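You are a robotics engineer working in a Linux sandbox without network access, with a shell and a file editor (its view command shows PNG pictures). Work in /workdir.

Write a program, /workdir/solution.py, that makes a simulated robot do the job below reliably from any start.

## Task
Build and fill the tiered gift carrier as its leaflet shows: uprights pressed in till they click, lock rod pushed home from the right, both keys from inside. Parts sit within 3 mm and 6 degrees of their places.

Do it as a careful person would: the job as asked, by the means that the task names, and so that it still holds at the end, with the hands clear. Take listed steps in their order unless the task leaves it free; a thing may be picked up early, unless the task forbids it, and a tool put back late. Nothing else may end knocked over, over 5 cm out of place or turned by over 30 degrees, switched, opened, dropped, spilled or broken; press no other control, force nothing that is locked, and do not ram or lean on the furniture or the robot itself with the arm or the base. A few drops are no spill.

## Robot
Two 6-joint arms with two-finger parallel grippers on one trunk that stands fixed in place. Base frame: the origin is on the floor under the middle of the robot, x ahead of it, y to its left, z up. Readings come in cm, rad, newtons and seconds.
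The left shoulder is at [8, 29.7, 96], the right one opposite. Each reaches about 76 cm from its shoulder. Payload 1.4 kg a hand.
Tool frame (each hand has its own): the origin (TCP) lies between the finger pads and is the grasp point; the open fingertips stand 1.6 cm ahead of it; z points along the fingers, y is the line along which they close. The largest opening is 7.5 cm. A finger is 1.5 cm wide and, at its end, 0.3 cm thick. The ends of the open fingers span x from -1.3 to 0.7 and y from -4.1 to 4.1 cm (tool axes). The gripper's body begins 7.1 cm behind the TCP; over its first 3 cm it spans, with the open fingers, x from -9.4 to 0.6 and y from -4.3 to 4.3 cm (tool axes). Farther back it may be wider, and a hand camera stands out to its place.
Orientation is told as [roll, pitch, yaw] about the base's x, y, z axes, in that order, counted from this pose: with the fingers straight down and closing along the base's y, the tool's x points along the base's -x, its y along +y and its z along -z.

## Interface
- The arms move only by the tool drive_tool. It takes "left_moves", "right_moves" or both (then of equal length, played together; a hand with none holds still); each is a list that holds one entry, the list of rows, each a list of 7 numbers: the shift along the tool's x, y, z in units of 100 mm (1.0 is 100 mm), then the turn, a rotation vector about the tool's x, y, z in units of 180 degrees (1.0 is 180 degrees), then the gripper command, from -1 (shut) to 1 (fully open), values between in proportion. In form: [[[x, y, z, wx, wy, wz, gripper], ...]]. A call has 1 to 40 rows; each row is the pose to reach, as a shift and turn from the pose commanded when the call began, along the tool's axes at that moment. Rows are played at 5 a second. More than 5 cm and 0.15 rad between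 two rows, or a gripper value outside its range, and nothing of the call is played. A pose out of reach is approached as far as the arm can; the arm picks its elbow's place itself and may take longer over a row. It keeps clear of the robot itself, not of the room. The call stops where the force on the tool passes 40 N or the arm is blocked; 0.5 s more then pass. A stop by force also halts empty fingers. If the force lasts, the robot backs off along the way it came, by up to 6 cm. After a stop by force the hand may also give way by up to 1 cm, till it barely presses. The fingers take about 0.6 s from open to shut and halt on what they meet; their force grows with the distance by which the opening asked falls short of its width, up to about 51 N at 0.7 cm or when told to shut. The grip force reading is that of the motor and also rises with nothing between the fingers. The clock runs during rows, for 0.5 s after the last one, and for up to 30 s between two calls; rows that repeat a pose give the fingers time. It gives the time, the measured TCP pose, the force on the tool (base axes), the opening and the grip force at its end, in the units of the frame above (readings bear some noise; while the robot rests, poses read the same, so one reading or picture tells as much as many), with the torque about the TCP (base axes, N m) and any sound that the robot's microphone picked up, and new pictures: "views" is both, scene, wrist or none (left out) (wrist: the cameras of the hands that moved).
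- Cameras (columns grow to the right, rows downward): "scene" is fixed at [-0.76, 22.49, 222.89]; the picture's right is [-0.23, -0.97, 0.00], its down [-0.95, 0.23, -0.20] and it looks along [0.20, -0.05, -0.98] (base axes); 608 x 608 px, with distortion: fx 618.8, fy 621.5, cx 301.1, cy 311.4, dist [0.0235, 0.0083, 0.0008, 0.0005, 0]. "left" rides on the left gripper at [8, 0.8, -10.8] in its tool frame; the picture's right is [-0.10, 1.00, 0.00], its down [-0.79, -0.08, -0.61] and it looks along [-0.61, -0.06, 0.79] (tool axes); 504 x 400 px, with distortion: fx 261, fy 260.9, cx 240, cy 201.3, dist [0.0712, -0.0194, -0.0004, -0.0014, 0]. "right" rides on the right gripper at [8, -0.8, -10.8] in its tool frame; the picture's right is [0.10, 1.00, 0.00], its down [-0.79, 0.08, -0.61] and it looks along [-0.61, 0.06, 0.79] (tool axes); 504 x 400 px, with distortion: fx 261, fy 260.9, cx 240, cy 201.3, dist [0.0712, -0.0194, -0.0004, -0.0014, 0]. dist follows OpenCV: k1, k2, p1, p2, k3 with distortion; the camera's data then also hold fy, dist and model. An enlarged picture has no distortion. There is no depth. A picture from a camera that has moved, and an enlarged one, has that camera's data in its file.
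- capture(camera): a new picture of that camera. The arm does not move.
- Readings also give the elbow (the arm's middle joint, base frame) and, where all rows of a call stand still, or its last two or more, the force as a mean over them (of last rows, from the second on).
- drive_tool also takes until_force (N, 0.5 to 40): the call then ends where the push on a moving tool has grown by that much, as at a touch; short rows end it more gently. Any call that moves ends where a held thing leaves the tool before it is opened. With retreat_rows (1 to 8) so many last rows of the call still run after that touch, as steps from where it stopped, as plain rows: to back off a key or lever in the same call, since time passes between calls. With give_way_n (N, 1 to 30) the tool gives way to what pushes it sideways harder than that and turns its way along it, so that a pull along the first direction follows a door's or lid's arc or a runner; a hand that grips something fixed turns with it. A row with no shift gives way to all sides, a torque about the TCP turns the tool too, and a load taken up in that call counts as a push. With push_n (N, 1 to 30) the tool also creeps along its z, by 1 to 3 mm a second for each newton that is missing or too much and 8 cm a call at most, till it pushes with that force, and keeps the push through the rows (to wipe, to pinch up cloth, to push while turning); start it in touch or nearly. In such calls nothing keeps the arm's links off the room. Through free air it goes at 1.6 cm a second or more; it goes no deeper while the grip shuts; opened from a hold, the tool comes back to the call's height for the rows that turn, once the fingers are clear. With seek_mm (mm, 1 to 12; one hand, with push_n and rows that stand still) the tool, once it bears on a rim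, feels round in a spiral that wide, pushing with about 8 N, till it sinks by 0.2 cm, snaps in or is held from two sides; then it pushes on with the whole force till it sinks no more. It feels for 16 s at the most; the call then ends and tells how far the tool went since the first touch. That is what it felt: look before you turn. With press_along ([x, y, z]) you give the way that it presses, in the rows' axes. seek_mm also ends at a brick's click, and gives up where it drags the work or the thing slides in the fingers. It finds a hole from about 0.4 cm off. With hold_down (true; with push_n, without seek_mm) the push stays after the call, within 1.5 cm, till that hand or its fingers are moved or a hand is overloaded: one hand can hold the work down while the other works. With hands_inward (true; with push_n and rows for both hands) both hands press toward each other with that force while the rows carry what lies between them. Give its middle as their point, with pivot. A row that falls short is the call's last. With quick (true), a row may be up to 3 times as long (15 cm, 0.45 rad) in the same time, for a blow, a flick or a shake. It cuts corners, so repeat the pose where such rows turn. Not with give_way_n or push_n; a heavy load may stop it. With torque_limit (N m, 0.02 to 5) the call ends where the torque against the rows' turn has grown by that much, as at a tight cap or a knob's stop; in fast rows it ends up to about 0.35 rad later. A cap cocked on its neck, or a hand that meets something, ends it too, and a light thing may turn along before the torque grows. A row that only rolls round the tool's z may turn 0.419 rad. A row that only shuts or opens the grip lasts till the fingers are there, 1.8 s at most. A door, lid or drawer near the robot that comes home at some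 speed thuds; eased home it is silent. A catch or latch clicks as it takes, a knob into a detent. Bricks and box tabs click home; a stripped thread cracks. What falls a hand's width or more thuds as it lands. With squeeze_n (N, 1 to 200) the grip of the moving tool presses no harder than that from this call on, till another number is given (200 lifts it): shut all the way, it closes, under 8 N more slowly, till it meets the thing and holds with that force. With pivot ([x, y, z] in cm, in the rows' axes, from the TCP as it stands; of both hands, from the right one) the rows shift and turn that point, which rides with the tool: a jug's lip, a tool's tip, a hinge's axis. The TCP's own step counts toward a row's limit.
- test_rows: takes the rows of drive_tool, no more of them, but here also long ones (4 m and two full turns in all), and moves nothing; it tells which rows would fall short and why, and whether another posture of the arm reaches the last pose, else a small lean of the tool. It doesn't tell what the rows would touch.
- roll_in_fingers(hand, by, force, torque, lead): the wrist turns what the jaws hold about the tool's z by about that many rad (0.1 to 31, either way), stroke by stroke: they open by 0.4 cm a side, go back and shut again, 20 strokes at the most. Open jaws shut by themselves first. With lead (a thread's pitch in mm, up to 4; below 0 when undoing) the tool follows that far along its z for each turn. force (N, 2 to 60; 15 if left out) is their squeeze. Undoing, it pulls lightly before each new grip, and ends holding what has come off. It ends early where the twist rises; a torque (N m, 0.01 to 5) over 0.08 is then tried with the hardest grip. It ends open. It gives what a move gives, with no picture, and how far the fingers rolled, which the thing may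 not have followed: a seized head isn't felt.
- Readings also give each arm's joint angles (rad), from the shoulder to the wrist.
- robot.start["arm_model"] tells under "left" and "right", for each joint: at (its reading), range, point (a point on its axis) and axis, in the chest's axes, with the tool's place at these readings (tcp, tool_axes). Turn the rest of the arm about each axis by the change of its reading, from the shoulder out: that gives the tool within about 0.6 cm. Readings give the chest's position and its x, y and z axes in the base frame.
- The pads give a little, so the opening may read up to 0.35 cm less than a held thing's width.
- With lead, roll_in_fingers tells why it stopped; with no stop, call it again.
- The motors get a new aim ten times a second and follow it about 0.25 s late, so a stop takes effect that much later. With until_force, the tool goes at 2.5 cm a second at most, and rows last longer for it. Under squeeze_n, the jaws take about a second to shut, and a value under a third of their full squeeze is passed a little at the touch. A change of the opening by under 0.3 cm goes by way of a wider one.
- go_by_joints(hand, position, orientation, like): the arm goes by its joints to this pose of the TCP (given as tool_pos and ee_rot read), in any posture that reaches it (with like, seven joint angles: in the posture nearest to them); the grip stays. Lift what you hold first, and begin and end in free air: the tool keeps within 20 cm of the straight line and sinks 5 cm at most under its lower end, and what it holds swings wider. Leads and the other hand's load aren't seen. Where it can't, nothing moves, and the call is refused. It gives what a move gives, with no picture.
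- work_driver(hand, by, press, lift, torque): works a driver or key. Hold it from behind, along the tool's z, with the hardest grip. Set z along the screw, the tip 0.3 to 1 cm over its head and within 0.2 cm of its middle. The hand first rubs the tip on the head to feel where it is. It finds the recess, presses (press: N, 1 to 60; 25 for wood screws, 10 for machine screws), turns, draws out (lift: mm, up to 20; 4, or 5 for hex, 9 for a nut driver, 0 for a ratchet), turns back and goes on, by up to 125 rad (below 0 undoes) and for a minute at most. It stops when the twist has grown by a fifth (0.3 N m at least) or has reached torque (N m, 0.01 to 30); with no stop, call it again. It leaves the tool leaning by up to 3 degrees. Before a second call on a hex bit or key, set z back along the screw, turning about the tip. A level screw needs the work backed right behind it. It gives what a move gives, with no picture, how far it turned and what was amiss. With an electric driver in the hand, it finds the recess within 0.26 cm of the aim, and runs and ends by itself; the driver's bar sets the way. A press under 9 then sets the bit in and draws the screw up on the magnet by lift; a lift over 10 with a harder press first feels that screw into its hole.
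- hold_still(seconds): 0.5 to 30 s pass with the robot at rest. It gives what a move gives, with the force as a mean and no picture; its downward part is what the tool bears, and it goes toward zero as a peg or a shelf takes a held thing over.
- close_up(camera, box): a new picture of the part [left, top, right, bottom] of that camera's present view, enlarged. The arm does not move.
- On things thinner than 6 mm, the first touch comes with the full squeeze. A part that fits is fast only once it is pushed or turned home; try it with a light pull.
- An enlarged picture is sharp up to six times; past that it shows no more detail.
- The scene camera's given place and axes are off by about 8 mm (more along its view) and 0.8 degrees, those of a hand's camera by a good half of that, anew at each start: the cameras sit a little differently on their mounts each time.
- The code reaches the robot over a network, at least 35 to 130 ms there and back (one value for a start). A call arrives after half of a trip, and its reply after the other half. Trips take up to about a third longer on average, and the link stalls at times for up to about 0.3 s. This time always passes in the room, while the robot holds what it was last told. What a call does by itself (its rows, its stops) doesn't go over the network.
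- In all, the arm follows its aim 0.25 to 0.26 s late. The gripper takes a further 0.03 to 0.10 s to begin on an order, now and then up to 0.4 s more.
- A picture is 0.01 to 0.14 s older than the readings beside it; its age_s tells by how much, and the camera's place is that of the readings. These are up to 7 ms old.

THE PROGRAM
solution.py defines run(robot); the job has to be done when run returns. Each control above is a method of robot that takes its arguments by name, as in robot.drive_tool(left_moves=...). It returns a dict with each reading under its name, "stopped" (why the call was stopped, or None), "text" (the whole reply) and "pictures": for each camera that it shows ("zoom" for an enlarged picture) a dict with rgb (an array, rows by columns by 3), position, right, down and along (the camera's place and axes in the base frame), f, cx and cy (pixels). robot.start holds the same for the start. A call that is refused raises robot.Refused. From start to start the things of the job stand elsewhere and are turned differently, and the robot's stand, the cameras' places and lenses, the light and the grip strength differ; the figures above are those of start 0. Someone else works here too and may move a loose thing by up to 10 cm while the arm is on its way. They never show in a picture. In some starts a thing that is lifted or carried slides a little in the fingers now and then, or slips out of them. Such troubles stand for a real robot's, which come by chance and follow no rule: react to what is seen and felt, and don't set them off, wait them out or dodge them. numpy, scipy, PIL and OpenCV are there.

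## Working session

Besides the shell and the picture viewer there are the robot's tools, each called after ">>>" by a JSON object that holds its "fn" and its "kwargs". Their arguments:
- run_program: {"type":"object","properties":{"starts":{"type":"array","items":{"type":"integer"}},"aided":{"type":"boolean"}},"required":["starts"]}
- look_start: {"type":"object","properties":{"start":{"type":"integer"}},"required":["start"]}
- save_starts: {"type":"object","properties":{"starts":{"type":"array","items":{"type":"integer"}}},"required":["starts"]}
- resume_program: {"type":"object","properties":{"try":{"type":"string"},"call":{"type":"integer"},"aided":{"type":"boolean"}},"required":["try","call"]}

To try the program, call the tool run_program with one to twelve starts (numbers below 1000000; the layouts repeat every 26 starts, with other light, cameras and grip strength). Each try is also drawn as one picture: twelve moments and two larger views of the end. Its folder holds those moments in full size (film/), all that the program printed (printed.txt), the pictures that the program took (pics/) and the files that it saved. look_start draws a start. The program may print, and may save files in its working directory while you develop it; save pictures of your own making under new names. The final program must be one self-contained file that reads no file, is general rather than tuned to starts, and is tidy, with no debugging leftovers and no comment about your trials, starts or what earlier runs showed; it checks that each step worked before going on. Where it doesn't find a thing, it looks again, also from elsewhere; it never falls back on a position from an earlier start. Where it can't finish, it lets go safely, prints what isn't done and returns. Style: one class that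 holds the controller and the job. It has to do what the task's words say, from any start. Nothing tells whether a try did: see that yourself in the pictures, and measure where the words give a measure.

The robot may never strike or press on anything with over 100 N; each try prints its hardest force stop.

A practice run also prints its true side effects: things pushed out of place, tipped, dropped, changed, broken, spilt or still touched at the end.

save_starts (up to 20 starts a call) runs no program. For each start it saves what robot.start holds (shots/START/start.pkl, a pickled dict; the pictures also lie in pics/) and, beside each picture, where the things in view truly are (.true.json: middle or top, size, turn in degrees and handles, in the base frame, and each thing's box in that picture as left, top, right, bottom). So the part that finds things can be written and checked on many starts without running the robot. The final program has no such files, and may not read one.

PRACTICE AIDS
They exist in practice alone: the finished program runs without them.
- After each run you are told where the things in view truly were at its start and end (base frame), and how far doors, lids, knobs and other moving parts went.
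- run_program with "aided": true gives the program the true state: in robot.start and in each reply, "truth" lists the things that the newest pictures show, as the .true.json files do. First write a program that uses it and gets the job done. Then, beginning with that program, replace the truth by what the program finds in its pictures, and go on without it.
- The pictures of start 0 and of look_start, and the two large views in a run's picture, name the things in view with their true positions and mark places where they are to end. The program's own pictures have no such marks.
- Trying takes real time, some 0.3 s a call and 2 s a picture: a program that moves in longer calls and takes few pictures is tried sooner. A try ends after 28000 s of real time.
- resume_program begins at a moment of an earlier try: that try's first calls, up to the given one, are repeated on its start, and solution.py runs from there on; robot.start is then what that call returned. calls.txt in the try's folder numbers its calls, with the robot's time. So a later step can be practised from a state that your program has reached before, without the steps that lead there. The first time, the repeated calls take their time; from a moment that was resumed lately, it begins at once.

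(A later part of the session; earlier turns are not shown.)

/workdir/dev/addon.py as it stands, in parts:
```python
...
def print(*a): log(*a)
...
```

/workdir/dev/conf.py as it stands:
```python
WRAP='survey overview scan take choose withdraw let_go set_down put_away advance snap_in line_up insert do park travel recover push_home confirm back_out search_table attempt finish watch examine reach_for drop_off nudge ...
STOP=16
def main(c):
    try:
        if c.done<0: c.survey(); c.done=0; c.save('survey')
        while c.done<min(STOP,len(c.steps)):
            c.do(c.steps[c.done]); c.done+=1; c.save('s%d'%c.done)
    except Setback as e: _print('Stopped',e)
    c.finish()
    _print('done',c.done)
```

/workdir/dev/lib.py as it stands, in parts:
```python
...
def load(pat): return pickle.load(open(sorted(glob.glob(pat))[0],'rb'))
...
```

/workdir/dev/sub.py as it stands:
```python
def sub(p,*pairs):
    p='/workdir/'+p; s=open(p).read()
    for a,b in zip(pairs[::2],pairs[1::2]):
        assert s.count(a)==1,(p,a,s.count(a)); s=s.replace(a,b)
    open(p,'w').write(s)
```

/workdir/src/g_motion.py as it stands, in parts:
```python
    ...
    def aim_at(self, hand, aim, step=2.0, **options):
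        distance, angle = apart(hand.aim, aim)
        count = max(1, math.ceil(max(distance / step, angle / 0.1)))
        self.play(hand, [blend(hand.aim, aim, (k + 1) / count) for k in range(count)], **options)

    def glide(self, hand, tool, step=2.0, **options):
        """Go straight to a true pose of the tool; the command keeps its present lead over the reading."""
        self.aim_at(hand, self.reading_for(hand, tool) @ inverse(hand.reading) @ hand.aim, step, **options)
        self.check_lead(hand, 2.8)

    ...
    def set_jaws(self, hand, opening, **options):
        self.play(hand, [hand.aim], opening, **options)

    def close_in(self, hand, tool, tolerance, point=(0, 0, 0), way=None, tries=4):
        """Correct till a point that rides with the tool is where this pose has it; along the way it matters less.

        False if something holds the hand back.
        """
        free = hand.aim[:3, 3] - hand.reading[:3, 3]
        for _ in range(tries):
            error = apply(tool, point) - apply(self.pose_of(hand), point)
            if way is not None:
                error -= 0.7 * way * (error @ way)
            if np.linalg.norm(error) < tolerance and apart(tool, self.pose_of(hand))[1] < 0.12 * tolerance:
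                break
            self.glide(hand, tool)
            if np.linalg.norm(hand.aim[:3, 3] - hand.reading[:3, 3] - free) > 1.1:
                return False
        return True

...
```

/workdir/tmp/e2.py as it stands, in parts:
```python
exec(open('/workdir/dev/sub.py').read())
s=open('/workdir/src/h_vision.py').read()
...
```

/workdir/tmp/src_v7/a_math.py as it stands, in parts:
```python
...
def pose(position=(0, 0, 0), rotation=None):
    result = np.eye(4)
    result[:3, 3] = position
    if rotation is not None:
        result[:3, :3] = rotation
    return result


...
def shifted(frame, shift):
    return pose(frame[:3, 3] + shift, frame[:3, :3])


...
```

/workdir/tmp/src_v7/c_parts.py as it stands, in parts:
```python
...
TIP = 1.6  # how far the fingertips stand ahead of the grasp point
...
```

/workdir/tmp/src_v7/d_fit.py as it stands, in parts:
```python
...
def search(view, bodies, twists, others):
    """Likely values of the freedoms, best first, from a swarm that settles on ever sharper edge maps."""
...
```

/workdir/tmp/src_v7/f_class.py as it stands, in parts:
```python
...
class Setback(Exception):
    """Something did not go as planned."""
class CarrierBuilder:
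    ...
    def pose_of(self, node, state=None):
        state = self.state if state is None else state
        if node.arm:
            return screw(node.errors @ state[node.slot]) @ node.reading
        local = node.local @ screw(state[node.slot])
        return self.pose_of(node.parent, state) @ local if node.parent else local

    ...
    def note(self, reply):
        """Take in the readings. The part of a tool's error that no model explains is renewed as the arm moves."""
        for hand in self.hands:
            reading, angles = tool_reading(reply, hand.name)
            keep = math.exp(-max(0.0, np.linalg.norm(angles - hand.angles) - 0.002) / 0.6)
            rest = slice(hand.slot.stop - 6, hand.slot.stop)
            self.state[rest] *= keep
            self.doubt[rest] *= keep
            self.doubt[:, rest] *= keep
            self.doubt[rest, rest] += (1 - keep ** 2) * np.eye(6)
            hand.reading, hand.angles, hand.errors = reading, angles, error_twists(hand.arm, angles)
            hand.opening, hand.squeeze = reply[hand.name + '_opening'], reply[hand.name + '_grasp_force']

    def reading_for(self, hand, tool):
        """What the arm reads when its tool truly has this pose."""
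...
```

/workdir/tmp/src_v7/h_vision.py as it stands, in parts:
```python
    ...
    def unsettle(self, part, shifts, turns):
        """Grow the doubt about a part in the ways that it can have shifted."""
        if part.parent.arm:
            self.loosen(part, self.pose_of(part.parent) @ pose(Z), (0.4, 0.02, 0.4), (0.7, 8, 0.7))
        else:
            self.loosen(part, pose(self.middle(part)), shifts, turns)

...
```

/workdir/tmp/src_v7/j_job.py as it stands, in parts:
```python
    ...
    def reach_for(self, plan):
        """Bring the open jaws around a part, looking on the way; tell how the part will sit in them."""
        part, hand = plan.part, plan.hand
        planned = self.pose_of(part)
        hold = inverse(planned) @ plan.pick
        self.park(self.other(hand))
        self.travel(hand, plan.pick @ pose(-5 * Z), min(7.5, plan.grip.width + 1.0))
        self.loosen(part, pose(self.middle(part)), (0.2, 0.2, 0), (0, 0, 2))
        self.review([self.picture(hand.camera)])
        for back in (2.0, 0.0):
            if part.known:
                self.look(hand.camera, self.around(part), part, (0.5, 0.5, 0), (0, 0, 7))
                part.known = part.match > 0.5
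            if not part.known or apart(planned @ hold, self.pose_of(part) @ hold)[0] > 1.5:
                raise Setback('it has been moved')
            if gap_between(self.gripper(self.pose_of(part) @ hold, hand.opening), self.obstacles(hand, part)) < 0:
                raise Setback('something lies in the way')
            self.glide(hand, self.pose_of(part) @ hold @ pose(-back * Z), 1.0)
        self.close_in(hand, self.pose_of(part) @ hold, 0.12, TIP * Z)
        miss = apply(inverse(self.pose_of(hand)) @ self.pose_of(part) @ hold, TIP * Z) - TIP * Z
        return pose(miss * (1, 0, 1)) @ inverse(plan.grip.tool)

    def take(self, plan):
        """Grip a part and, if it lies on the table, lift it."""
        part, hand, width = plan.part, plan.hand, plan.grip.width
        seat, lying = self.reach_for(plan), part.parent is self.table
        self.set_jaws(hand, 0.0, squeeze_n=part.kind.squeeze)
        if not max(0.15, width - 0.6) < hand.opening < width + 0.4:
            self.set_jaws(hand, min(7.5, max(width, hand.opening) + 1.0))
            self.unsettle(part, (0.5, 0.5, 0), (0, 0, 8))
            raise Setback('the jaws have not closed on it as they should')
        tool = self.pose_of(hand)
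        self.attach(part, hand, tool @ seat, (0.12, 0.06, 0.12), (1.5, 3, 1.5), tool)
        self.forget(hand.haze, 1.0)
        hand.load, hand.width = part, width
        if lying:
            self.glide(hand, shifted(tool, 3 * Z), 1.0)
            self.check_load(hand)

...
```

```bash
cd /workdir && sed -n 261,500p src/j_job.py
```

```text
            if joint_room(hand.arm, tool) < 0:
                raise Setback('the arm does not reach')
            free = hand.aim @ inverse(hand.reading)
            there = self.close_in(hand, tool, tolerance, nose.mean(0), heading)
            if not there:
                self.aim_at(hand, shifted(free @ hand.reading, -0.9 * heading), 0.8)
                self.shaken(hand)
            self.watch(hand, nose)
            change = apply(self.tool_for(hand, self.site(step) @ place), nose) - apply(tool, nose)
            if there and np.linalg.norm(change, axis=1).max() < 1.5 * tolerance:
                return

    def snap_in(self, hand, point, clicks, most=30):
        """Press down at a point that rides with the tool, ever harder, till there is another click; then ease off."""
        start, free = hand.reading, hand.aim
        for _ in range(most // 3):
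            if self.clicks == clicks:
                upright = pose(apply(hand.reading, point)) @ pose(rotation=start[:3, :3]) @ pose(-point)
                lead = joint_angles(hand.arm, hand.aim) + bends(hand.arm, hand.angles, apply(hand.reading, point), -3 * Z)
                lead += 0.5 * (joint_angles(hand.arm, upright) - joint_angles(hand.arm, hand.reading))
                self.aim_at(hand, chain(hand.arm, lead)[0], 0.6)
        self.aim_at(hand, hand.reading @ inverse(start) @ shifted(free, 0.4 * Z), 1.0)

    def shaken(self, hand):
        """After a touch, the base may have moved on the table, the parts in their places and the load in the jaws."""
        self.loosen(self.base, self.pose_of(self.base), (0.15, 0.15, 0), (0, 0, 0.7))
        for step in self.steps:
            if step.done and step.kind in TIERS:
                self.loosen(step.part, self.pose_of(step.part), (0.03, 0.03, 0), (0, 0, 0.2))
        if hand.load:
            self.loosen(hand.load, self.pose_of(hand), (0.1, 0.02, 0.1), (0.3, 2, 0.3))

    def lag(self, hand, step, goal, nose):
        """How far the load's leading corners are from where the goal has them, in the base's axes."""
        site = self.site(step)
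        return (apply(self.tool_for(hand, site @ goal), nose) - apply(self.pose_of(hand), nose)) @ site[:3, :3]

    def pass_gate(self, hand, step, gate, goal, way, lined_up):
        """Line the load up at a gate and take it on to the next."""
        kind, clicks = hand.load.kind, self.clicks
        for number in range(4):
            if number or not lined_up:
                self.line_up(hand, step, gate, way, 0.15)
            site, start, nose = self.site(step), hand.aim, self.nose(hand, goal, way)
            tool, pressed = self.tool_for(hand, site @ goal), step.kind == 'upright'
            if step.kind == 'key':
                self.feel(hand, self.pose_of(hand), -Z, 0.6, 0.8)
                self.aim_at(hand, shifted(hand.aim, 0.3 * Z))
                tool[2, 3] = self.pose_of(hand)[2, 3]
            through = self.advance(hand, tool, site[:3, :3] @ way, nose.mean(0), 0.45 if pressed else 0.15, kind.engaged)
            if through and pressed:
                self.snap_in(hand, nose.mean(0), clicks)
            self.shaken(hand)
            if through and step.kind in TIERS:
                point = apply(self.pose_of(hand), nose.mean(0))
                self.pin(hand, point, site[:3, 0], -self.lag(hand, step, goal, nose).mean(0)[0])
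            if self.clicks > clicks and pressed:
                return
            if through and not pressed:
                self.watch(hand, nose)
                if (self.lag(hand, step, goal, nose) @ way).max() < kind.engaged + 0.15:
                    return
            self.aim_at(hand, start, 0.8)
        raise Setback('it does not go in')

    def insert(self, plan, step):
        """Take the load in through the gates of its path, from outside or from where it already is, and let go."""
        hand, part, path = plan.hand, plan.part, plan.path
        way = np.round(unit(path[-1][:3, 3] - path[-2][:3, 3]))
        if plan.astray:
            gates = [gate for gate in path[1:-2] if self.lag(hand, step, gate, np.zeros(3)) @ way > 0] + path[-2:]
        else:
            self.travel(hand, self.tool_for(hand, self.site(step) @ path[0]))
            self.shaken(hand)
            self.check_load(hand)
            self.line_up(hand, step, path[0], way, 0.4)
            gates = path[1:]
        try:
            for gate, goal in zip(gates, gates[1:]):
                hand.guides = [hole for hole in step.holes if apply(gate, part.shape.hull)[:, 0].min() < hole[0] - 1]
                aside = np.cross(self.lag(hand, step, gate, self.nose(hand, gate, way)), way)
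                self.pass_gate(hand, step, gate, goal, way, gate is not gates[0] and np.abs(aside).max() < 0.15)
        except Setback:
            self.back_out(hand, step, path[0], -way)
            raise
        finally:
            hand.guides = []
        step.seat = min((step.place @ twin for twin in part.kind.twins), key=lambda place: apart(place, path[-1])[1])
        step.part = part
        self.let_go(hand, self.base, self.site(step) @ (path[-1] if step.kind == 'key' else step.seat))

    def back_out(self, hand, step, gate, way):
        """Take the load straight back out as far as a gate; what won't come out is let go where it is."""
        if self.holds(hand):
            heading, distance = self.site(step)[:3, :3] @ way, self.lag(hand, step, gate, np.zeros(3)) @ way
            with suppress(Setback):
                if self.advance(hand, shifted(self.pose_of(hand), distance * heading), heading, slack=0.5, enough=1.2):
                    return
            self.let_go(hand, self.base, self.pose_of(hand.load))

    def freedoms(self, step):
        """The ways in which a part may miss its place: a frame, and shifts along and turns about its axes."""
        shape = step.part.shape
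        frame = self.site(step) @ step.place @ pose(shape.middle)
        if step.part.kind.pushes:
            return frame, (0.3, 0.03, 0.01), (0, 0, 3 * (step.kind == 'key'))
        return frame, 0.3, np.array([20, 20, 20 * (step.kind != 'tin')]) / shape.radius

    def examine(self, hand, step):
        """Find out afresh how a part sits in its place; tell whether the pictures show it."""
        part, scores = step.part, np.zeros(2)
        for camera in (hand.camera, self.scene):
            view = self.picture(camera, self.around(part))
            self.study(view, self.base, (0.5, 0.5, 0), (0, 0, 2))
            if camera is hand.camera:
                self.loosen(part, *self.freedoms(step))
            self.see(view, [part])
            scores += self.agreement([part])
        return scores[0] >= 0.5 * scores[1]

    def misfit(self, step):
        """How far a part's middle is from its place, by how much its corners differ in height, and how it is turned."""
        shape, error = step.part.shape, inverse(self.site(step)) @ self.pose_of(step.part)
        offsets = apply(error, shape.hull) - apply(step.seat, shape.hull)
        return (apply(error, shape.middle) - apply(step.seat, shape.middle), np.ptp(offsets[:, 2]),
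                turn_of(error @ inverse(step.seat))[2])

    def nudge(self, hand, start, end, way, press, aside):
        """Push with the fingertips from one pose to another and on to a stop, bear to one side, and come back."""
        self.close_in(hand, shifted(start, -0.6 * way), 0.15, TIP * Z, way)
        free = hand.aim
        self.feel(hand, start, way, press, 0.5 * (end[:3, 3] - start[:3, 3]) @ way)
        self.feel(hand, end, way, press, 1.2)
        if np.linalg.norm(aside) > 0.2:
            self.aim_at(hand, shifted(hand.aim, aside), 0.3)
        self.aim_at(hand, free, 0.8)

    def push_home(self, step):
        """Push a part to its stop with the tips of the shut jaws; a key is squared up against its upright as well."""
        part, site = step.part, self.site(step)
        way = site[:3, :3] @ unit(-step.path[-1] * (1, 1, 0))
        frames = [site @ step.place @ twin for twin in part.kind.twins]
        leg = self.make_leg(part, part.kind.pushes, frames, [0.3 * way, -2 * way, 2 * Z - 2 * way], 0.0, 0.0, 0.0)
        parked = [[0.5 * (apart(self.pose_of(hand), site)[0] > 40)] for hand in self.hands]
        hand, tool, frame = self.best_of(leg, self.grip_costs(part, part.kind.pushes) + parked)
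        part.failed.append((hand, inverse(frame) @ tool))
        tool, back = inverse(site) @ tool, part.shape.middle + inverse(site @ step.seat)[:3, :3] @ -way * part.shape.radius
        self.park(self.other(hand))
        self.travel(hand, shifted(site @ tool, 2 * Z - 2 * way), 0.0)
        for press in (0.9, 1.2, 1.2, 1.4, 1.4):
            self.examine(hand, step)
            (offset, _, yaw), site = self.misfit(step), self.site(step)
            if press > 1 and abs(offset[0]) < 0.15 and abs(yaw) < 3 * DEG:
                break
            start = shifted(site @ tool, apply(self.pose_of(part), back) - apply(site @ step.seat, back))
            self.nudge(hand, start, site @ tool, way, press, np.clip(9 * yaw, -0.9, 0.9) * np.cross(Z, way))
            self.attach(part, self.base, site @ step.seat, 0.04, 0.3)
            self.shaken(hand)
        self.withdraw(hand)

    def confirm(self, step):
        """See from a good viewpoint that a part sits in its place, unless it has clicked in."""
        part = step.part
        hand = min(self.hands, key=lambda hand: apart(self.pose_of(hand), self.pose_of(part))[0])
        if step.kind != 'upright':
            with suppress(Setback):
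                self.travel(hand, self.vantage(hand, part, freedom(*self.freedoms(step))), 6.0)
            shown = self.examine(hand, step) or step.kind == 'rod'
            offset, tilt, yaw = self.misfit(step)
            if part.kind.pushes and shown:
                if abs(offset[0]) > 0.28 or abs(yaw) > 5.5 * DEG:
                    raise Setback('it is not home')
            elif not shown or np.linalg.norm(offset[:2]) > 0.6 or max(offset[2], tilt) > 0.45:
                step.part, part.known = None, shown
                raise Setback('it does not sit in its place')
        shift, swing = part.kind.play
        self.attach(part, self.base, self.site(step) @ step.seat, (shift, shift, 0.03), (0.2, 0.2, swing))
        if step.kind == 'upright':
            for camera in (hand.camera, self.scene):
                self.look(camera, self.around(part), self.base)
        step.done = True

    # ------------------------------------------------------------ the job

    def attempt(self, step):
        for number in range(4):
            if step.part is None:
                plan = self.choose(step, number == 0)
                try:
                    self.take(plan)
                    self.set_down(plan.hand, plan.goal) if plan.staged else self.insert(plan, step)
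                except Setback:
                    plan.part.failed.append((plan.hand, plan.grip.tool))
                    raise
        if step.part is None:
            raise Setback('no grip serves')
        if step.part.kind.pushes:
            self.push_home(step)
        self.confirm(step)

    def do(self, step):
        for number in range(8):
            try:
                if number or self.lost():
                    self.recover()
                return self.attempt(step)
            except Setback as trouble:
                print(f'{step.name}: {trouble}')
        raise Setback(f'the {step.name} could not be fitted')

    def finish(self):
        """Leave the hands empty and clear of the work."""
        for way_out in (self.put_away, self.put_away, self.drop_off):
            for hand in self.hands:
                with suppress(Setback):
                    if hand.load:
                        way_out(hand)
        for hand in self.hands * 3:
            try:
                self.park(hand)
            except Setback:
                with suppress(Setback):
                    self.withdraw(hand)

    def build(self):
        try:
            self.survey()
            for step in self.steps:
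                self.do(step)
        except Setback as trouble:
            print(f'Stopped: {trouble}')
        self.finish()
        missing = [step.name for step in self.steps if not step.done]
        print('Not done: ' + ', '.join(missing) if missing else 'The carrier is built.')


def run(robot):
    CarrierBuilder(robot).build()
```

```bash
cd /workdir && cat dev/addon.py | head -120; ls runs | tail -12; ls runs/032_start54 | head -20; sed -n 1,12p runs/032_start54/log.txt | cut -c1-220
```

```text
# development add-on: logging, overlays, checkpoints (never part of the final program)
import glob,pickle,time,os,sys,traceback,json
np.set_printoptions(precision=2,suppress=True,linewidth=190)
_lib=open('/workdir/dev/lib.py').read().split('\n',2)[2]; exec(_lib); np.set_printoptions(precision=2,suppress=True,linewidth=190)
LOG=open('log.txt','a',buffering=1); T0=time.time()
RAW=open('raw.pkl','ab')
_print=print
def log(*a): _print(*a,file=LOG)
class Spy:
    def __init__(s,robot,n=0): s.r=robot; s.n=n; s.start=robot.start; s.Refused=robot.Refused; s.last=s.arm=robot.start; s.time=robot.start['time']
    def __getattr__(s,name):
        f=getattr(s.r,name)
        def call(**kw):
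            s.n+=1; s.last=f(**kw); s.time=s.last.get('time',s.time)
            if 'left_tool_pos' in s.last: s.arm=s.last
            pickle.dump(dict(n=s.n,name=name,kw=kw,r={k:v for k,v in s.last.items() if k!='pictures'},cams={k:camera_frame(p) for k,p in (s.last.get('pictures') or {}).items()}),RAW); RAW.flush()
            return s.last
        return call
def f3(v): return '['+' '.join('%.2f'%x for x in np.ravel(v))+']'
def rel(F): return f3(F[:3,3])+f3(turn_of(F)/DEG)
class Dev(CarrierBuilder):
    depth=0
    def say(s,*a): log('%4d %6.1f %4.0f '%(s.robot.n,s.robot.time,time.time()-T0)+'  '*s.depth+' '.join(map(str,a)))
    def play(s,hand,aims,opening=None,**o):
        r0=hand.reading; a0=hand.aim
        try: CarrierBuilder.play(s,hand,aims,opening,**o)
        finally: s.report(hand,aims,o,r0,a0)
    def report(s,hand,aims,o,r0,a0):
        R=s.robot.arm
        pickle.dump(dict(n=s.robot.n,name='aim',hand=hand.name,aim=hand.aim,a0=a0,r0=r0,reading=hand.reading,q=hand.angles,load=hand.load and hand.load.name,rows=len(aims)),RAW)
        extra=[l for l in R['text'].split('\n') if not l.startswith(('time','left','right','chest'))]
        s.say('mv',hand.name[0],len(aims),'cmd',f3(aims[-1][:3,3]-a0[:3,3]),'got',f3(hand.reading[:3,3]-r0[:3,3]),'lead',f3(hand.aim[:3,3]-hand.reading[:3,3]),'F',np.round(R[hand.name+'_contact_force'],1),'op %.2f/%.2f'%(hand.opening,hand.asked),','.join(o),' | '.join(extra)[:170],s.off(hand))
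    def off(s,hand):
        a=getattr(s,'adv',None)
        if not a: return ''
        tool,point=a; B=s.pose_of(s.base)[:3,:3].T
        return 'nose'+f3(B@(apply(s.pose_of(hand),point)-apply(tool,point)))+f3(B@turn_of(s.pose_of(hand)[:3,:3]@tool[:3,:3].T)/DEG)
    def see(s,view,nodes,*a,**k):
        if not nodes: return
        t=time.time(); before=[inverse(s.pose_of(view.camera))@s.pose_of(n) for n in nodes]
        CarrierBuilder.see(s,view,nodes,*a,**k)
        txt=' '.join('%s:%.2f/%d(%.1f)'%(getattr(n,'name','jaw'),n.match,n.amount,10*np.linalg.norm(apply(b,n.shape.middle)-apply(inverse(view.frame)@s.pose_of(n),n.shape.middle))) for n,b in zip(nodes,before) if n.amount)
        s.say('see',view.camera.name,'f%d'%view.f,'%.1fs'%(time.time()-t),txt)
        known=[p for p in s.parts if p.known and not any(p is n for n in nodes)]
        im=draw(view,s.bodies(list(nodes)+known),[b for h in s.hands for b in s.robot_bodies(h)] if hasattr(nodes[0],'name') else [])
        cv2.putText(im,'%d %s'%(s.robot.n,view.camera.name),(4,16),0,0.55,(0,255,255),2)
        cv2.imwrite('v%04d.jpg'%view.n,im)
    def picture(s,camera,points=None):
        before=[h.reading for h in s.hands]; view=CarrierBuilder.picture(s,camera,points); view.n=s.robot.n
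        if camera.parent:
            d=apart(camera.parent.reading@camera.local,camera_frame(s.robot.last['pictures']['zoom']))
            if d[0]>0.35: s.say('DRIFT %.2f %.2f'%(d[0],d[1]/DEG))
        if s.robot.last.get('truth'): s.truth=[t for t in getattr(s,'truth',[]) if t['name'] not in [u['name'] for u in s.robot.last['truth']]]+s.robot.last['truth']
        return view
    def reconsider(s,view,prior,w,good,f):
        r=CarrierBuilder.reconsider(s,view,prior,w,good,f)
        if r is not prior: s.say('RETHOUGHT','arm' if good<0.75 else w[0].name)
        return r
    def pin(s,hand,p,d,miss):
        s.say('PIN %.2f'%miss); CarrierBuilder.pin(s,hand,p,d,miss)
    def save(s,tag):
        s.note(s.robot.hold_still(seconds=0.5))
        robot=s.robot; s.robot=None; reply=getattr(s,'reply',None); s.reply=None
        pickle.dump(dict(d=s.__dict__,n=robot.n,start={k:v for k,v in robot.start.items()}),open('ck_%04d_%s.pkl'%(robot.n,tag),'wb')); s.robot=robot; s.reply=reply
        open('/workdir/dev/index.txt','a').write(json.dumps([robot.time,robot.arm['left_tool_pos'],robot.arm['right_tool_pos'],os.path.abspath('ck_%04d_%s.pkl'%(robot.n,tag))])+'\n')
def wrap(name):
    def method(s,*a,**k):
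        args=[getattr(x,'name',None) or (getattr(x,'part',None) and x.part.name) or (f3(x[:3,3]) if getattr(x,'shape',0)==(4,4) else '') for x in a]
        s.say('>'+name,*args); s.depth+=1
        if name=='advance': s.adv=(a[1],a[3] if len(a)>3 else (0,0,0))
        try: r=getattr(CarrierBuilder,name)(s,*a,**k)
        except Setback as e: s.say('SETBACK',e); raise
        finally:
            s.depth-=1
            if name=='advance': s.adv=None
        if name=='choose': s.say('plan',r and (r.hand.name,'cost %.2f'%r.cost,'staged' if r.staged else '','w',r.grip.width,'z',f3(r.pick[:3,2])))
        elif r is not None and name not in QUIET: s.say('<'+name,r if not isinstance(r,float) else '%.2f'%r)
        if name in AFTER: AFTER[name](s,*a)
        return r
    setattr(Dev,name,method)
def after_line(s,hand,step,place,*a):
    part=hand.load; s.say('off',rel(inverse(place)@inverse(s.site(step))@s.pose_of(part)),'held',rel(inverse(s.pose_of(hand))@s.pose_of(part)))
def after_watch(s,hand,*a):
    part=hand.load; T=getattr(s,'truth',[]); b=[t for t in T if t['name']=='carrier base']; s.tb=b[0] if b else getattr(s,'tb',None)
    m=apply(s.pose_of(part),part.shape.middle); L=[np.array(t['centre']) for t in T if (from_truth(t) or [0])[0]==part.name]
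    if not L or not s.tb: return
    B=s.pose_of(s.base); t=min(L,key=lambda l:np.linalg.norm(l-m)); e=(m-B[:3,3])-(t-np.r_[s.tb['centre'][:2],74])
    J=s.rates_of(part)-s.rates_of(s.base); J=B[:3,:3].T@(J[:3]+np.cross(J[3:].T,m).T)
    s.say('ERR',part.name,f3(e@B[:3,:3]),'sd',f3(np.sqrt(np.diag(J@s.doubt@J.T))),'world',f3(m-t))
def after_do(s,step):
    s.say('DONE',step.name,getattr(s,'mis','[]'))
def misfit(s,step):
    o,t,a=CarrierBuilder.misfit(s,step); s.mis=f3(o)+'tilt %.2f yaw %.1f'%(t,a/DEG); s.say('misfit',s.mis); return o,t,a
Dev.misfit=misfit
def print(*a): log(*a)
AFTER=dict(line_up=after_line,do=after_do,watch=after_watch); QUIET=('travel','park')
exec(open('/workdir/dev/conf.py').read())
for _n in WRAP:
    if hasattr(CarrierBuilder,_n): wrap(_n)
def run(robot):
    st=robot.start
    if st['time']>0:
        rows=[json.loads(l) for l in open('/workdir/dev/index.txt')]
        path=[r[3] for r in rows if abs(r[0]-st['time'])<0.3 and np.abs(np.r_[r[1],r[2]]-np.r_[st['left_tool_pos'],st['right_tool_pos']]).max()<0.08][-1]
        ck=pickle.load(open(path,'rb')); c=Dev.__new__(Dev); c.__dict__=ck['d']; c.robot=Spy(robot,ck['n']); c.robot.start=ck['start']; c.depth=0
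        refresh(c); c.note(st); log('resumed',path)
    else:
        c=Dev(Spy(robot)); c.done=-1
    try: main(c)
    except Exception: traceback.print_exc(file=LOG); _print(traceback.format_exc()[-150:])
def refresh(c):
    c.kinds,old,c.steps=all_kinds(),c.steps,leaflet()
    for p in c.parts: p.kind=c.kinds[p.name]; p.shape=p.kind.shape
    for k,(a,b) in enumerate(zip(c.steps,old)):
        if hasattr(b,'part'): a.part,a.seat,a.done=b.part,b.seat,b.done
        elif k<c.done:
            a.part=min((p for p in c.parts if p.name==a.kind),key=lambda p:apart(c.pose_of(p),c.pose_of(c.base)@a.place)[0]); a.done=True
            a.seat=min((a.place@t for t in a.part.kind.twins),key=lambda F:apart(c.pose_of(c.base)@F,c.pose_of(a.part))[1])
            c.attach(a.part,c.base,c.pose_of(c.base)@a.seat,0.05,0.3)
    f=CarrierBuilder(c.robot); c.links,c.palm,c.jaws=f.links,f.palm,f.jaws
032_start113
032_start54
032_start56
032_start62
032_start63
032_start89
033_start13
033_start14
033_start15
033_start16
034_start14
035_start14
calls.txt
ck_0059_survey.pkl
ck_0099_s1.pkl
ck_0164_s2.pkl
ck_0217_s3.pkl
ck_0254_s4.pkl
ck_0289_s5.pkl
ck_0321_s6.pkl
ck_0357_s7.pkl
ck_0421_s8.pkl
ck_0455_s9.pkl
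ck_0490_s10.pkl
ck_0535_s11.pkl
ck_0586_s12.pkl
ck_0704_s13.pkl
ck_0741_s14.pkl
ck_0798_s15.pkl
ck_0874_s16.pkl
film
film.png
   0    0.0    0 >survey
   1    0.0    2   see left f501 0.1s jaw:0.97/94(5.3) jaw:0.96/101(4.9)
   2    0.0    2   see right f501 0.1s jaw:0.92/103(6.8) jaw:0.99/102(7.3)
   2    0.0    2   >overview
   2    0.0    2     >park left
   2    0.0    2       >travel left [5.99 55.00 100.00]
   4    7.7    6         mv l 27 cmd [-23.18 13.62 -0.33] got [-23.21 13.79 -0.41] lead [0.03 -0.17 0.08] F [0.9 0.4 0.9] op 7.50/7.50   
   4    7.7    6     >park right
   4    7.7    6       >travel right [5.99 -55.00 100.00]
   6   15.6   10         mv r 32 cmd [-25.64 -20.08 4.31] got [-25.55 -20.00 4.31] lead [-0.09 -0.08 0.00] F [-0.1  0.1 -0.6] op 7.50/7.50   
   9   15.6   20     see scene f1164 0.1s round:0.98/503(4.2)
   9   15.6   20     see scene f1065 0.1s slotted:0.98/569(1.9)
```

```bash
cd /workdir && cat dev/synth.py; cat dev/sub.py; cat tmp/s16.py; cat tmp/bar.py
```

```text
# synthetic layouts for the planner
import sys
exec(open('/workdir/dev/full.py').read())
LAY={}
for k in range(13):
    T=json.load(open(sorted(glob.glob('/workdir/shots/%d/pics/*scene*.true.json'%k))[0])); T=T if isinstance(T,list) else T['things']
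    LAY[k]=[(from_truth(t)[0],*t['centre'][:2],t['yaw']) for t in T if from_truth(t)]
N='base round slotted tin tin tin tin finger finger finger lid rod bar key key upright upright'.split()
for k,v in {13:'48.3 4.1 -95 48.2 25.5 -91 48 -18.1 -95 46.1 37.6 0 56 50.2 0 53.8 42.2 0 38.9 43.5 0 54.1 -48.4 -87 48.8 -37.6 103 37.9 -40.2 -111 63.1 28.2 -89 66 -16.1 -84 62.8 7.8 96 33.4 -29.1 -82 46.7 -31.7 -108 35.5 13.2 -87',
 14:'41.2 5 -92 37.3 29.7 -94 40.4 -15.8 -91 28.1 43.8 0 41.5 47 0 53.4 50.6 0 53.7 42.4 0 34.5 -45.6 109 50.4 -19.2 -177 50 -45.8 -44 52.1 27.4 -89 54.7 -23.9 -88 55.2 3.2 -84 25.7 -25.8 -110 46.2 -33.3 -24 25.5 16.1 -88 26.8 -8.5 -97',
 15:'39.7 3.1 -81 38 25.5 -90 36.9 -18.4 -91 51.5 42.3 0 32.4 48.1 0 41.9 38.6 0 54 50.6 0 35.4 -42.7 -122 48.4 -40.5 -131 46.4 -23.5 -175 53.3 26 -95 57.6 -14.5 -90 52.5 5.2 -93 27.1 -33.5 121 26.2 -26.8 121 25.5 12.3 -91',
 16:'38.9 5.9 -89 38.7 34.4 -92 38 -14.5 -90 48.4 53.9 0 26.1 41.7 0 58.9 50.6 0 40.1 50 0 47.9 -37.8 -89 44.3 -26 92 29.5 -31.2 73 54.9 30.4 -89 53.5 -19.7 -94 51.3 8.1 -86 23.7 -14.9 -82 25.5 -21.8 109 26.6 21.3 -90 27.6 -0.2 -92'}.items():
    LAY[k]=[(n,*r) for n,r in zip(N,np.array(v.split(),float).reshape(-1,3))]
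LAY[4].append(('tin',28.7,47.6,0))
START=pickle.load(open('/workdir/shots/0/start.pkl','rb'))
def put(c,h,T):
    h.reading=h.aim=c.reading_for(h,T); h.angles=joint_angles(h.arm,h.reading); h.errors=error_twists(h.arm,h.angles)
def parked(c,h): put(c,h,flat(6,55*h.side,100,90*DEG*h.side)@pose(rotation=DOWN))
def make(L,seed):
    c=CarrierBuilder(Record(start=START)); r=np.random.default_rng(seed)
    for h in c.hands: c.state[h.slot]=np.r_[r.normal(size=18),np.zeros(6)]*(seed>=0); parked(c,h)
    for n,x,y,a in L:
        p=[p for p in c.lost() if p.name==n][0]; c.attach(p,c.table,flat(x,y,74,a*DEG)@p.kind.rest,0.02,0.1)
    c.fence(); return c
def layout(seed):
    r=np.random.default_rng(seed); K=all_kinds(); src=LAY[r.integers(len(LAY))]; b=[e for e in src if e[0]=='base'][0]
    bx,by=r.uniform(38.3,48.5),r.uniform(-11,14); out=[]; B=[]
    def add(n,f,gap=0.8):
        for k in range(400):
            x,y,a=f(k); F=flat(x,y,74,a*DEG)@K[n].rest
            if not B or gap_between([(K[n].shape,F)],B)>gap*(k<300) and apply(F,K[n].shape.hull)[:,0].min()>bx-18: break
        out.append((n,x,y,a)); B.append((K[n].shape,F))
    add('base',lambda k:(bx,by,r.uniform(-102,-78)))
    add('upright',lambda k:(bx+r.uniform(-15.7,-11.3),by+r.uniform(9,17),r.uniform(-102,-78)))
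    add('upright',lambda k:(bx+r.uniform(-15.7,-11.3),by-r.uniform(6,14),r.uniform(-102,-78)))
    for n,x,y,a in sorted([e for e in src if e[0] not in('base','upright')],key=lambda e:-K[e[0]].shape.radius):
        small=n in('finger','key','tin')
        add(n,lambda k:(x-b[1]+bx+r.normal()*(1+small+k/60),y-b[2]+by+r.normal()*(1+small+k/60),r.uniform(-180,180) if small else a+r.normal()*4))
    return out
def plan_all(c,upto=16,routes=False):
    out=[]
    for st in c.steps[:upto]:
        for number in range(3):
            try: p=c.choose(st,number==0)
            except Setback as e: out.append('NONE:'+st.kind); part=[q for q in c.known() if q.name==st.kind and not any(o.part is q for o in c.steps)][0]; break
            part=p.part; out.append('%s%.0f%s'%(p.hand.name[0],p.cost,'S'*p.staged))
            if routes:
                h=p.hand
                try:
                    h.opening=h.asked=min(7.5,p.grip.width+1); tag='reach'; c.route(h,joint_angles(h.arm,p.pick@pose(-5*Z)))
                    T=shifted(p.pick,2.5*Z); put(c,h,T); keep=part.parent,c.pose_of(part); c.attach(part,h,T@inverse(p.grip.tool),0.1,1); h.load=part; h.opening=h.asked=p.grip.width; tag='carry'
                    c.route(h,joint_angles(h.arm,c.tool_for(h,shifted(p.goal,2.5*Z) if p.staged else c.site(st)@p.path[0])))
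                except Setback as e: out[-1]+='!'+tag
                h.load=None; parked(c,h)
            if not p.staged: break
            c.attach(part,c.table,p.goal,0.02,0.1)
        st.part,st.seat,st.done=part,st.place,True; c.attach(part,c.base,c.pose_of(c.base)@st.place,0.03,0.2)
    return ' '.join(out)
if __name__=='__main__' and sys.argv[1:2]==['run']:
    for seed in range(int(sys.argv[2]),int(sys.argv[3])):
        L=layout(seed); t=time.time(); print(seed,np.round(L[0][1:]).astype(int),plan_all(make(L,seed),int(sys.argv[4]),len(sys.argv)>5),'%.0fs'%(time.time()-t),flush=True)
def sub(p,*pairs):
    p='/workdir/'+p; s=open(p).read()
    for a,b in zip(pairs[::2],pairs[1::2]):
        assert s.count(a)==1,(p,a,s.count(a)); s=s.replace(a,b)
    open(p,'w').write(s)
exec(open('/workdir/dev/synth.py').read())
c=make(LAY[16],0); plan_all(c,1); part=[p for p in c.parts if p.name=='upright' and p.parent is c.table][0]; st=c.steps[1]
kind=part.kind; pick=c.make_leg(part,kind.grips,[c.pose_of(part)],[Z*2.5],0.0,0.5,5.0); base=c.site(st)
place=c.make_leg(part,kind.grips,[base@f for f,_ in c.places(part,st)],[Z*3,Z*1.5],0.0,0.3,0.0)
def sym(leg,h,g,k):
    if not np.isfinite(leg.cost[h,g,k]): return '-'
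    c.check(leg,(h,g,k)); return 'x' if not np.isfinite(leg.cost[h,g,k]) else '%d'%min(9,leg.cost[h,g,k])
n=len(kind.grips); key=[(round(g.tool[2,3]+1.2*g.tool[2,2]),int(np.sign(g.tool[2,0])),round(math.degrees(math.asin(g.tool[2,2])))) for g in kind.grips]
for h in (0,1):
    for a in sorted(set(k[1] for k in key)):
      for z in (4,7,9,12):
        G=sorted([g for g in range(n) if abs(key[g][0]-z)<=1 and key[g][1]==a],key=lambda g:key[g][2])
        print('LR'[h],a,z,[key[g][2] for g in (G[0],G[-1])],''.join(sym(pick,h,g,0) for g in G),''.join(sym(place,h,g,0) for g in G),''.join(sym(place,h,g,1) for g in G))
print(len(c.stages(part)),c.area)
exec(open('/workdir/dev/synth.py').read())
def why(c,leg,index):
    hand,grip=c.hands[index[0]],leg.grips[index[1]]; tools=leg.tools[index[1:]]; own=[(leg.part.shape,leg.frames[index[2]])]; R=[]
    for k,tool in enumerate(tools):
        mv=c.gripper(tool,grip.width+2*leg.spare); body=skins(mv); arm=c.arm_bodies(hand,joint_angles(hand.arm,tool))[1:]; body=body[np.linalg.norm(body-tool[:3,3],axis=1)>4.5]
        R.append([gap_between(mv,leg.obstacles),gap_between(mv,own)+0.3 if k==0 else 9,c.free_gaps(body).min()-0.3,gap_between(arm,leg.obstacles[:-1])-0.9,2.3+c.free_gaps(skins(arm[1:])).min(),joint_room(hand.arm,tool),joint_room(hand.arm,c.reading_for(hand,tool))])
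    return np.min(R,0)
if __name__=='__main__' and sys.argv[1:]:
  for seed in (1,5,12):
    c=make(layout(seed),seed); part=[p for p in c.parts if p.name=='bar'][0]; kind=part.kind
    pick=c.make_leg(part,kind.grips,[c.pose_of(part)@t for t in kind.twins],[Z*2.5],0.0,0.5,5.0,kind.leans)
    I=np.argwhere(np.isfinite(pick.cost)); print(seed)
    for i in I[::7]: print(i,kind.grips[i[1]].width,pick.tools[i[1],i[2],0][:3,3].round(),pick.tools[i[1],i[2],0][:3,2].round(2),why(c,pick,tuple(i)).round(2))
```

```bash
cd /workdir && cat > tmp/fs.py <<'E'
import re,glob,numpy as np
np.set_printoptions(precision=1,suppress=True,linewidth=200)
rows=[]
for f in sorted(glob.glob('runs/0[23][0-9]_start*/log.txt')):
    L=open(f).read().split('\n'); i=0
    for i,l in enumerate(L):
        if '>reach_for' in l:
            name=l.split()[4]; mv=[]
            for m in L[i+1:]:
                if '<reach_for' in m or 'SETBACK' in m: break
                if ' mv ' in m:
                    F=np.array(re.search(r' F \[([^\]]*)\]',m).group(1).split(),float); ld=np.array(re.search(r'lead \[([^\]]*)\]',m).group(1).split(),float); cmd=np.array(re.search(r'cmd \[([^\]]*)\]',m).group(1).split(),float)
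                    mv.append((int(m.split()[5]),F,ld,cmd,len(m)-len(m[16:].lstrip())))
            if 'SETBACK' in m: continue
            d=min(x[4] for x in mv) if mv else 0; mv=[x for x in mv if x[4]==d]
            if len(mv)>=2: rows.append((f[5:17],name,l.split()[0],mv))
dz=np.array([[max(x[1][2]-mv[0][1][2] for x in mv[1:]),min(x[1][2]-mv[0][1][2] for x in mv[1:]),max(np.linalg.norm(x[1]-mv[0][1]) for x in mv[1:]),mv[-1][1][2],mv[0][1][2],10*(mv[-1][2][2]-mv[0][2][2])] for *_,mv in rows])
print(len(rows)); print(np.percentile(dz,[0,5,25,50,75,90,95,99,100],axis=0))
for k in np.argsort(-dz[:,2])[:14]: print(rows[k][:3],dz[k],[x[1][2] for x in rows[k][3]])
E
python3 tmp/fs.py
```

```text
244
[[-2.1 -2.9  0.2 -1.5 -1.6 -9.9]
 [-1.1 -1.6  0.6 -1.  -0.5 -5.2]
 [-0.1 -0.9  1.3 -0.1  0.  -0.7]
 [ 0.4 -0.3  2.1  0.3  0.3  0.1]
 [ 1.3  0.4  3.1  1.1  0.7  1. ]
 [ 2.8  1.2  4.4  2.5  1.1  2.5]
 [ 3.6  1.6  5.4  3.7  1.4  4.1]
 [ 5.9  3.5  8.3  5.3  1.8  6.9]
 [10.8  4.2 12.6  9.8  2.3 10. ]]
('032_start113', 'upright', '36') [10.8  1.8 12.6  8.1  1.1 -4.7] [np.float64(1.1), np.float64(7.5), np.float64(2.9), np.float64(9.2), np.float64(11.9), np.float64(8.1)]
('029_start27/', 'upright', '24') [10.   3.3 12.   9.8  0.4 -0.8] [np.float64(0.4), np.float64(3.7), np.float64(5.7), np.float64(6.0), np.float64(10.4), np.float64(9.8)]
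('029_start27/', 'bar', '646') [ 0.8 -0.6  8.5  1.   0.6 -4.7] [np.float64(0.6), np.float64(0.4), np.float64(0.0), np.float64(1.4), np.float64(1.2), np.float64(1.0)]
('032_start113', 'finger', '431') [ 1.7  0.1  8.  -0.2 -0.6  0.2] [np.float64(-0.6), np.float64(0.5), np.float64(1.1), np.float64(-0.5), np.float64(-0.2)]
('029_start61/', 'upright', '63') [ 3.6  3.6  6.9  2.4 -1.2  0. ] [np.float64(-1.2), np.float64(2.4)]
('029_start60/', 'upright', '61') [ 5.7  2.7  6.4  5.8  0.1 -0.7] [np.float64(0.1), np.float64(3.1), np.float64(2.8), np.float64(3.6), np.float64(3.9), np.float64(5.8)]
('029_start27/', 'rod', '552') [ 3.3 -1.1  6.4  4.6  1.3 -9.9] [np.float64(1.3), np.float64(0.9), np.float64(0.2), np.float64(2.6), np.float64(3.5), np.float64(4.6)]
('032_start56/', 'upright', '85') [ 6.  -1.   6.2  2.2  0.9 -4.2] [np.float64(0.9), np.float64(1.6), np.float64(-0.1), np.float64(6.9), np.float64(2.2)]
('032_start105', 'upright', '68') [ 5.8  1.6  6.   1.3 -0.3 -0.8] [np.float64(-0.3), np.float64(5.5), np.float64(1.3)]
('032_start105', 'rod', '568') [ 4.7  0.9  6.   4.3 -0.4 -9.9] [np.float64(-0.4), np.float64(0.5), np.float64(1.7), np.float64(1.4), np.float64(1.6), np.float64(4.3)]
('032_start105', 'rod', '600') [ 5.4  2.9  5.8  3.5  0.6 -1.6] [np.float64(0.6), np.float64(3.7), np.float64(6.0), np.float64(3.5)]
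('029_start27/', 'finger', '414') [-0.1 -1.1  5.4 -0.3  0.7  6.8] [np.float64(0.7), np.float64(0.6), np.float64(0.2), np.float64(-0.4), np.float64(0.0), np.float64(-0.3)]
('032_start89/', 'bar', '664') [ 2.7  0.   5.4  2.1  0.  -7.6] [np.float64(0.0), np.float64(0.0), np.float64(2.7), np.float64(2.7), np.float64(1.1), np.float64(2.1)]
('032_start56/', 'finger', '535') [ 1.2 -0.7  5.4 -0.9 -0.2  3.9] [np.float64(-0.2), np.float64(0.6), np.float64(0.4), np.float64(1.0), np.float64(-0.1), np.float64(-0.9)]
```

```bash
cd /workdir && cp -r src tmp/src_v8 && cat > tmp/e1.py <<'E'
exec(open('/workdir/dev/sub.py').read())
sub('src/f_class.py',
"""            hand.opening, hand.squeeze = reply[hand.name + '_opening'], reply[hand.name + '_grasp_force']
""","""            hand.opening, hand.squeeze = reply[hand.name + '_opening'], reply[hand.name + '_grasp_force']
            hand.force = np.array(reply[hand.name + '_contact_force'])
""")
sub('src/g_motion.py',
"""        free = hand.aim[:3, 3] - hand.reading[:3, 3]
        for _ in range(tries):""","""        lead, force = hand.aim[:3, 3] - hand.reading[:3, 3], hand.force
        for _ in range(tries):""",
"""            if np.linalg.norm(hand.aim[:3, 3] - hand.reading[:3, 3] - free) > 1.1:
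""","""            if np.linalg.norm(hand.aim[:3, 3] - hand.reading[:3, 3] - lead) > 1.1 or np.linalg.norm(hand.force - force) > 9:
""")
sub('src/j_job.py',
"""                raise Setback('something lies in the way')
            self.glide(hand, self.pose_of(part) @ hold @ pose(-back * Z), 1.0)
        self.close_in(hand, self.pose_of(part) @ hold, 0.12, TIP * Z)
""","""                raise Setback('something lies in the way')
            unloaded = hand.force[2]
            self.glide(hand, self.pose_of(part) @ hold @ pose(-back * Z), 1.0)
        self.close_in(hand, self.pose_of(part) @ hold, 0.12, TIP * Z)
        for _ in range(6):
            if hand.force[2] > unloaded + 5:
                self.aim_at(hand, shifted(hand.aim, 0.12 * Z))
""",
"""        self.set_jaws(hand, 0.0, squeeze_n=part.kind.squeeze)
        if not max(0.15, width - 0.6) < hand.opening < width + 0.4:
            self.set_jaws(hand, min(7.5, max(width, hand.opening) + 1.0))
            self.unsettle(part, (0.5, 0.5, 0), (0, 0, 8))
            raise Setback('the jaws have not closed on it as they should')
""","""        try:
            self.set_jaws(hand, 0.0, squeeze_n=part.kind.squeeze)
            if not max(0.15, width - 0.6) < hand.opening < width + 0.4:
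                raise Setback('the jaws have not closed on it as they should')
        except Setback:
            self.unsettle(part, (0.5, 0.5, 0), (0, 0, 8))
            self.set_jaws(hand, min(7.5, max(width, hand.opening) + 1.0))
            raise
""")
E
python3 tmp/e1.py; python3 - <<'E'
import pickle
s=pickle.load(open('/workdir/shots/0/start.pkl','rb')); print([k for k in s if 'force' in k])
E
grep -n "" runs/034_start14/calls.txt | sed -n 1,3p | cut -c1-200
```

```text
['left_contact_force', 'left_grasp_force', 'right_contact_force', 'right_grasp_force']
1:1 0.5 s close_up
2:2 0.7 s close_up
3:3 5.8 s drive_tool
```

```bash
cd /workdir && diff -r tmp/src_v8 src | head -70
```

```text
diff -r tmp/src_v8/f_class.py src/f_class.py
155a156
>             hand.force = np.array(reply[hand.name + '_contact_force'])
diff -r tmp/src_v8/g_motion.py src/g_motion.py
53c53
<         free = hand.aim[:3, 3] - hand.reading[:3, 3]
---
>         lead, force = hand.aim[:3, 3] - hand.reading[:3, 3], hand.force
61c61
<             if np.linalg.norm(hand.aim[:3, 3] - hand.reading[:3, 3] - free) > 1.1:
---
>             if np.linalg.norm(hand.aim[:3, 3] - hand.reading[:3, 3] - lead) > 1.1 or np.linalg.norm(hand.force - force) > 9:
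diff -r tmp/src_v8/j_job.py src/j_job.py
89a90
>             unloaded = hand.force[2]
91a93,95
>         for _ in range(6):
>             if hand.force[2] > unloaded + 5:
>                 self.aim_at(hand, shifted(hand.aim, 0.12 * Z))
99,101c103,107
<         self.set_jaws(hand, 0.0, squeeze_n=part.kind.squeeze)
<         if not max(0.15, width - 0.6) < hand.opening < width + 0.4:
<             self.set_jaws(hand, min(7.5, max(width, hand.opening) + 1.0))
---
>         try:
>             self.set_jaws(hand, 0.0, squeeze_n=part.kind.squeeze)
>             if not max(0.15, width - 0.6) < hand.opening < width + 0.4:
>                 raise Setback('the jaws have not closed on it as they should')
>         except Setback:
103c109,110
<             raise Setback('the jaws have not closed on it as they should')
---
>             self.set_jaws(hand, min(7.5, max(width, hand.opening) + 1.0))
>             raise
```

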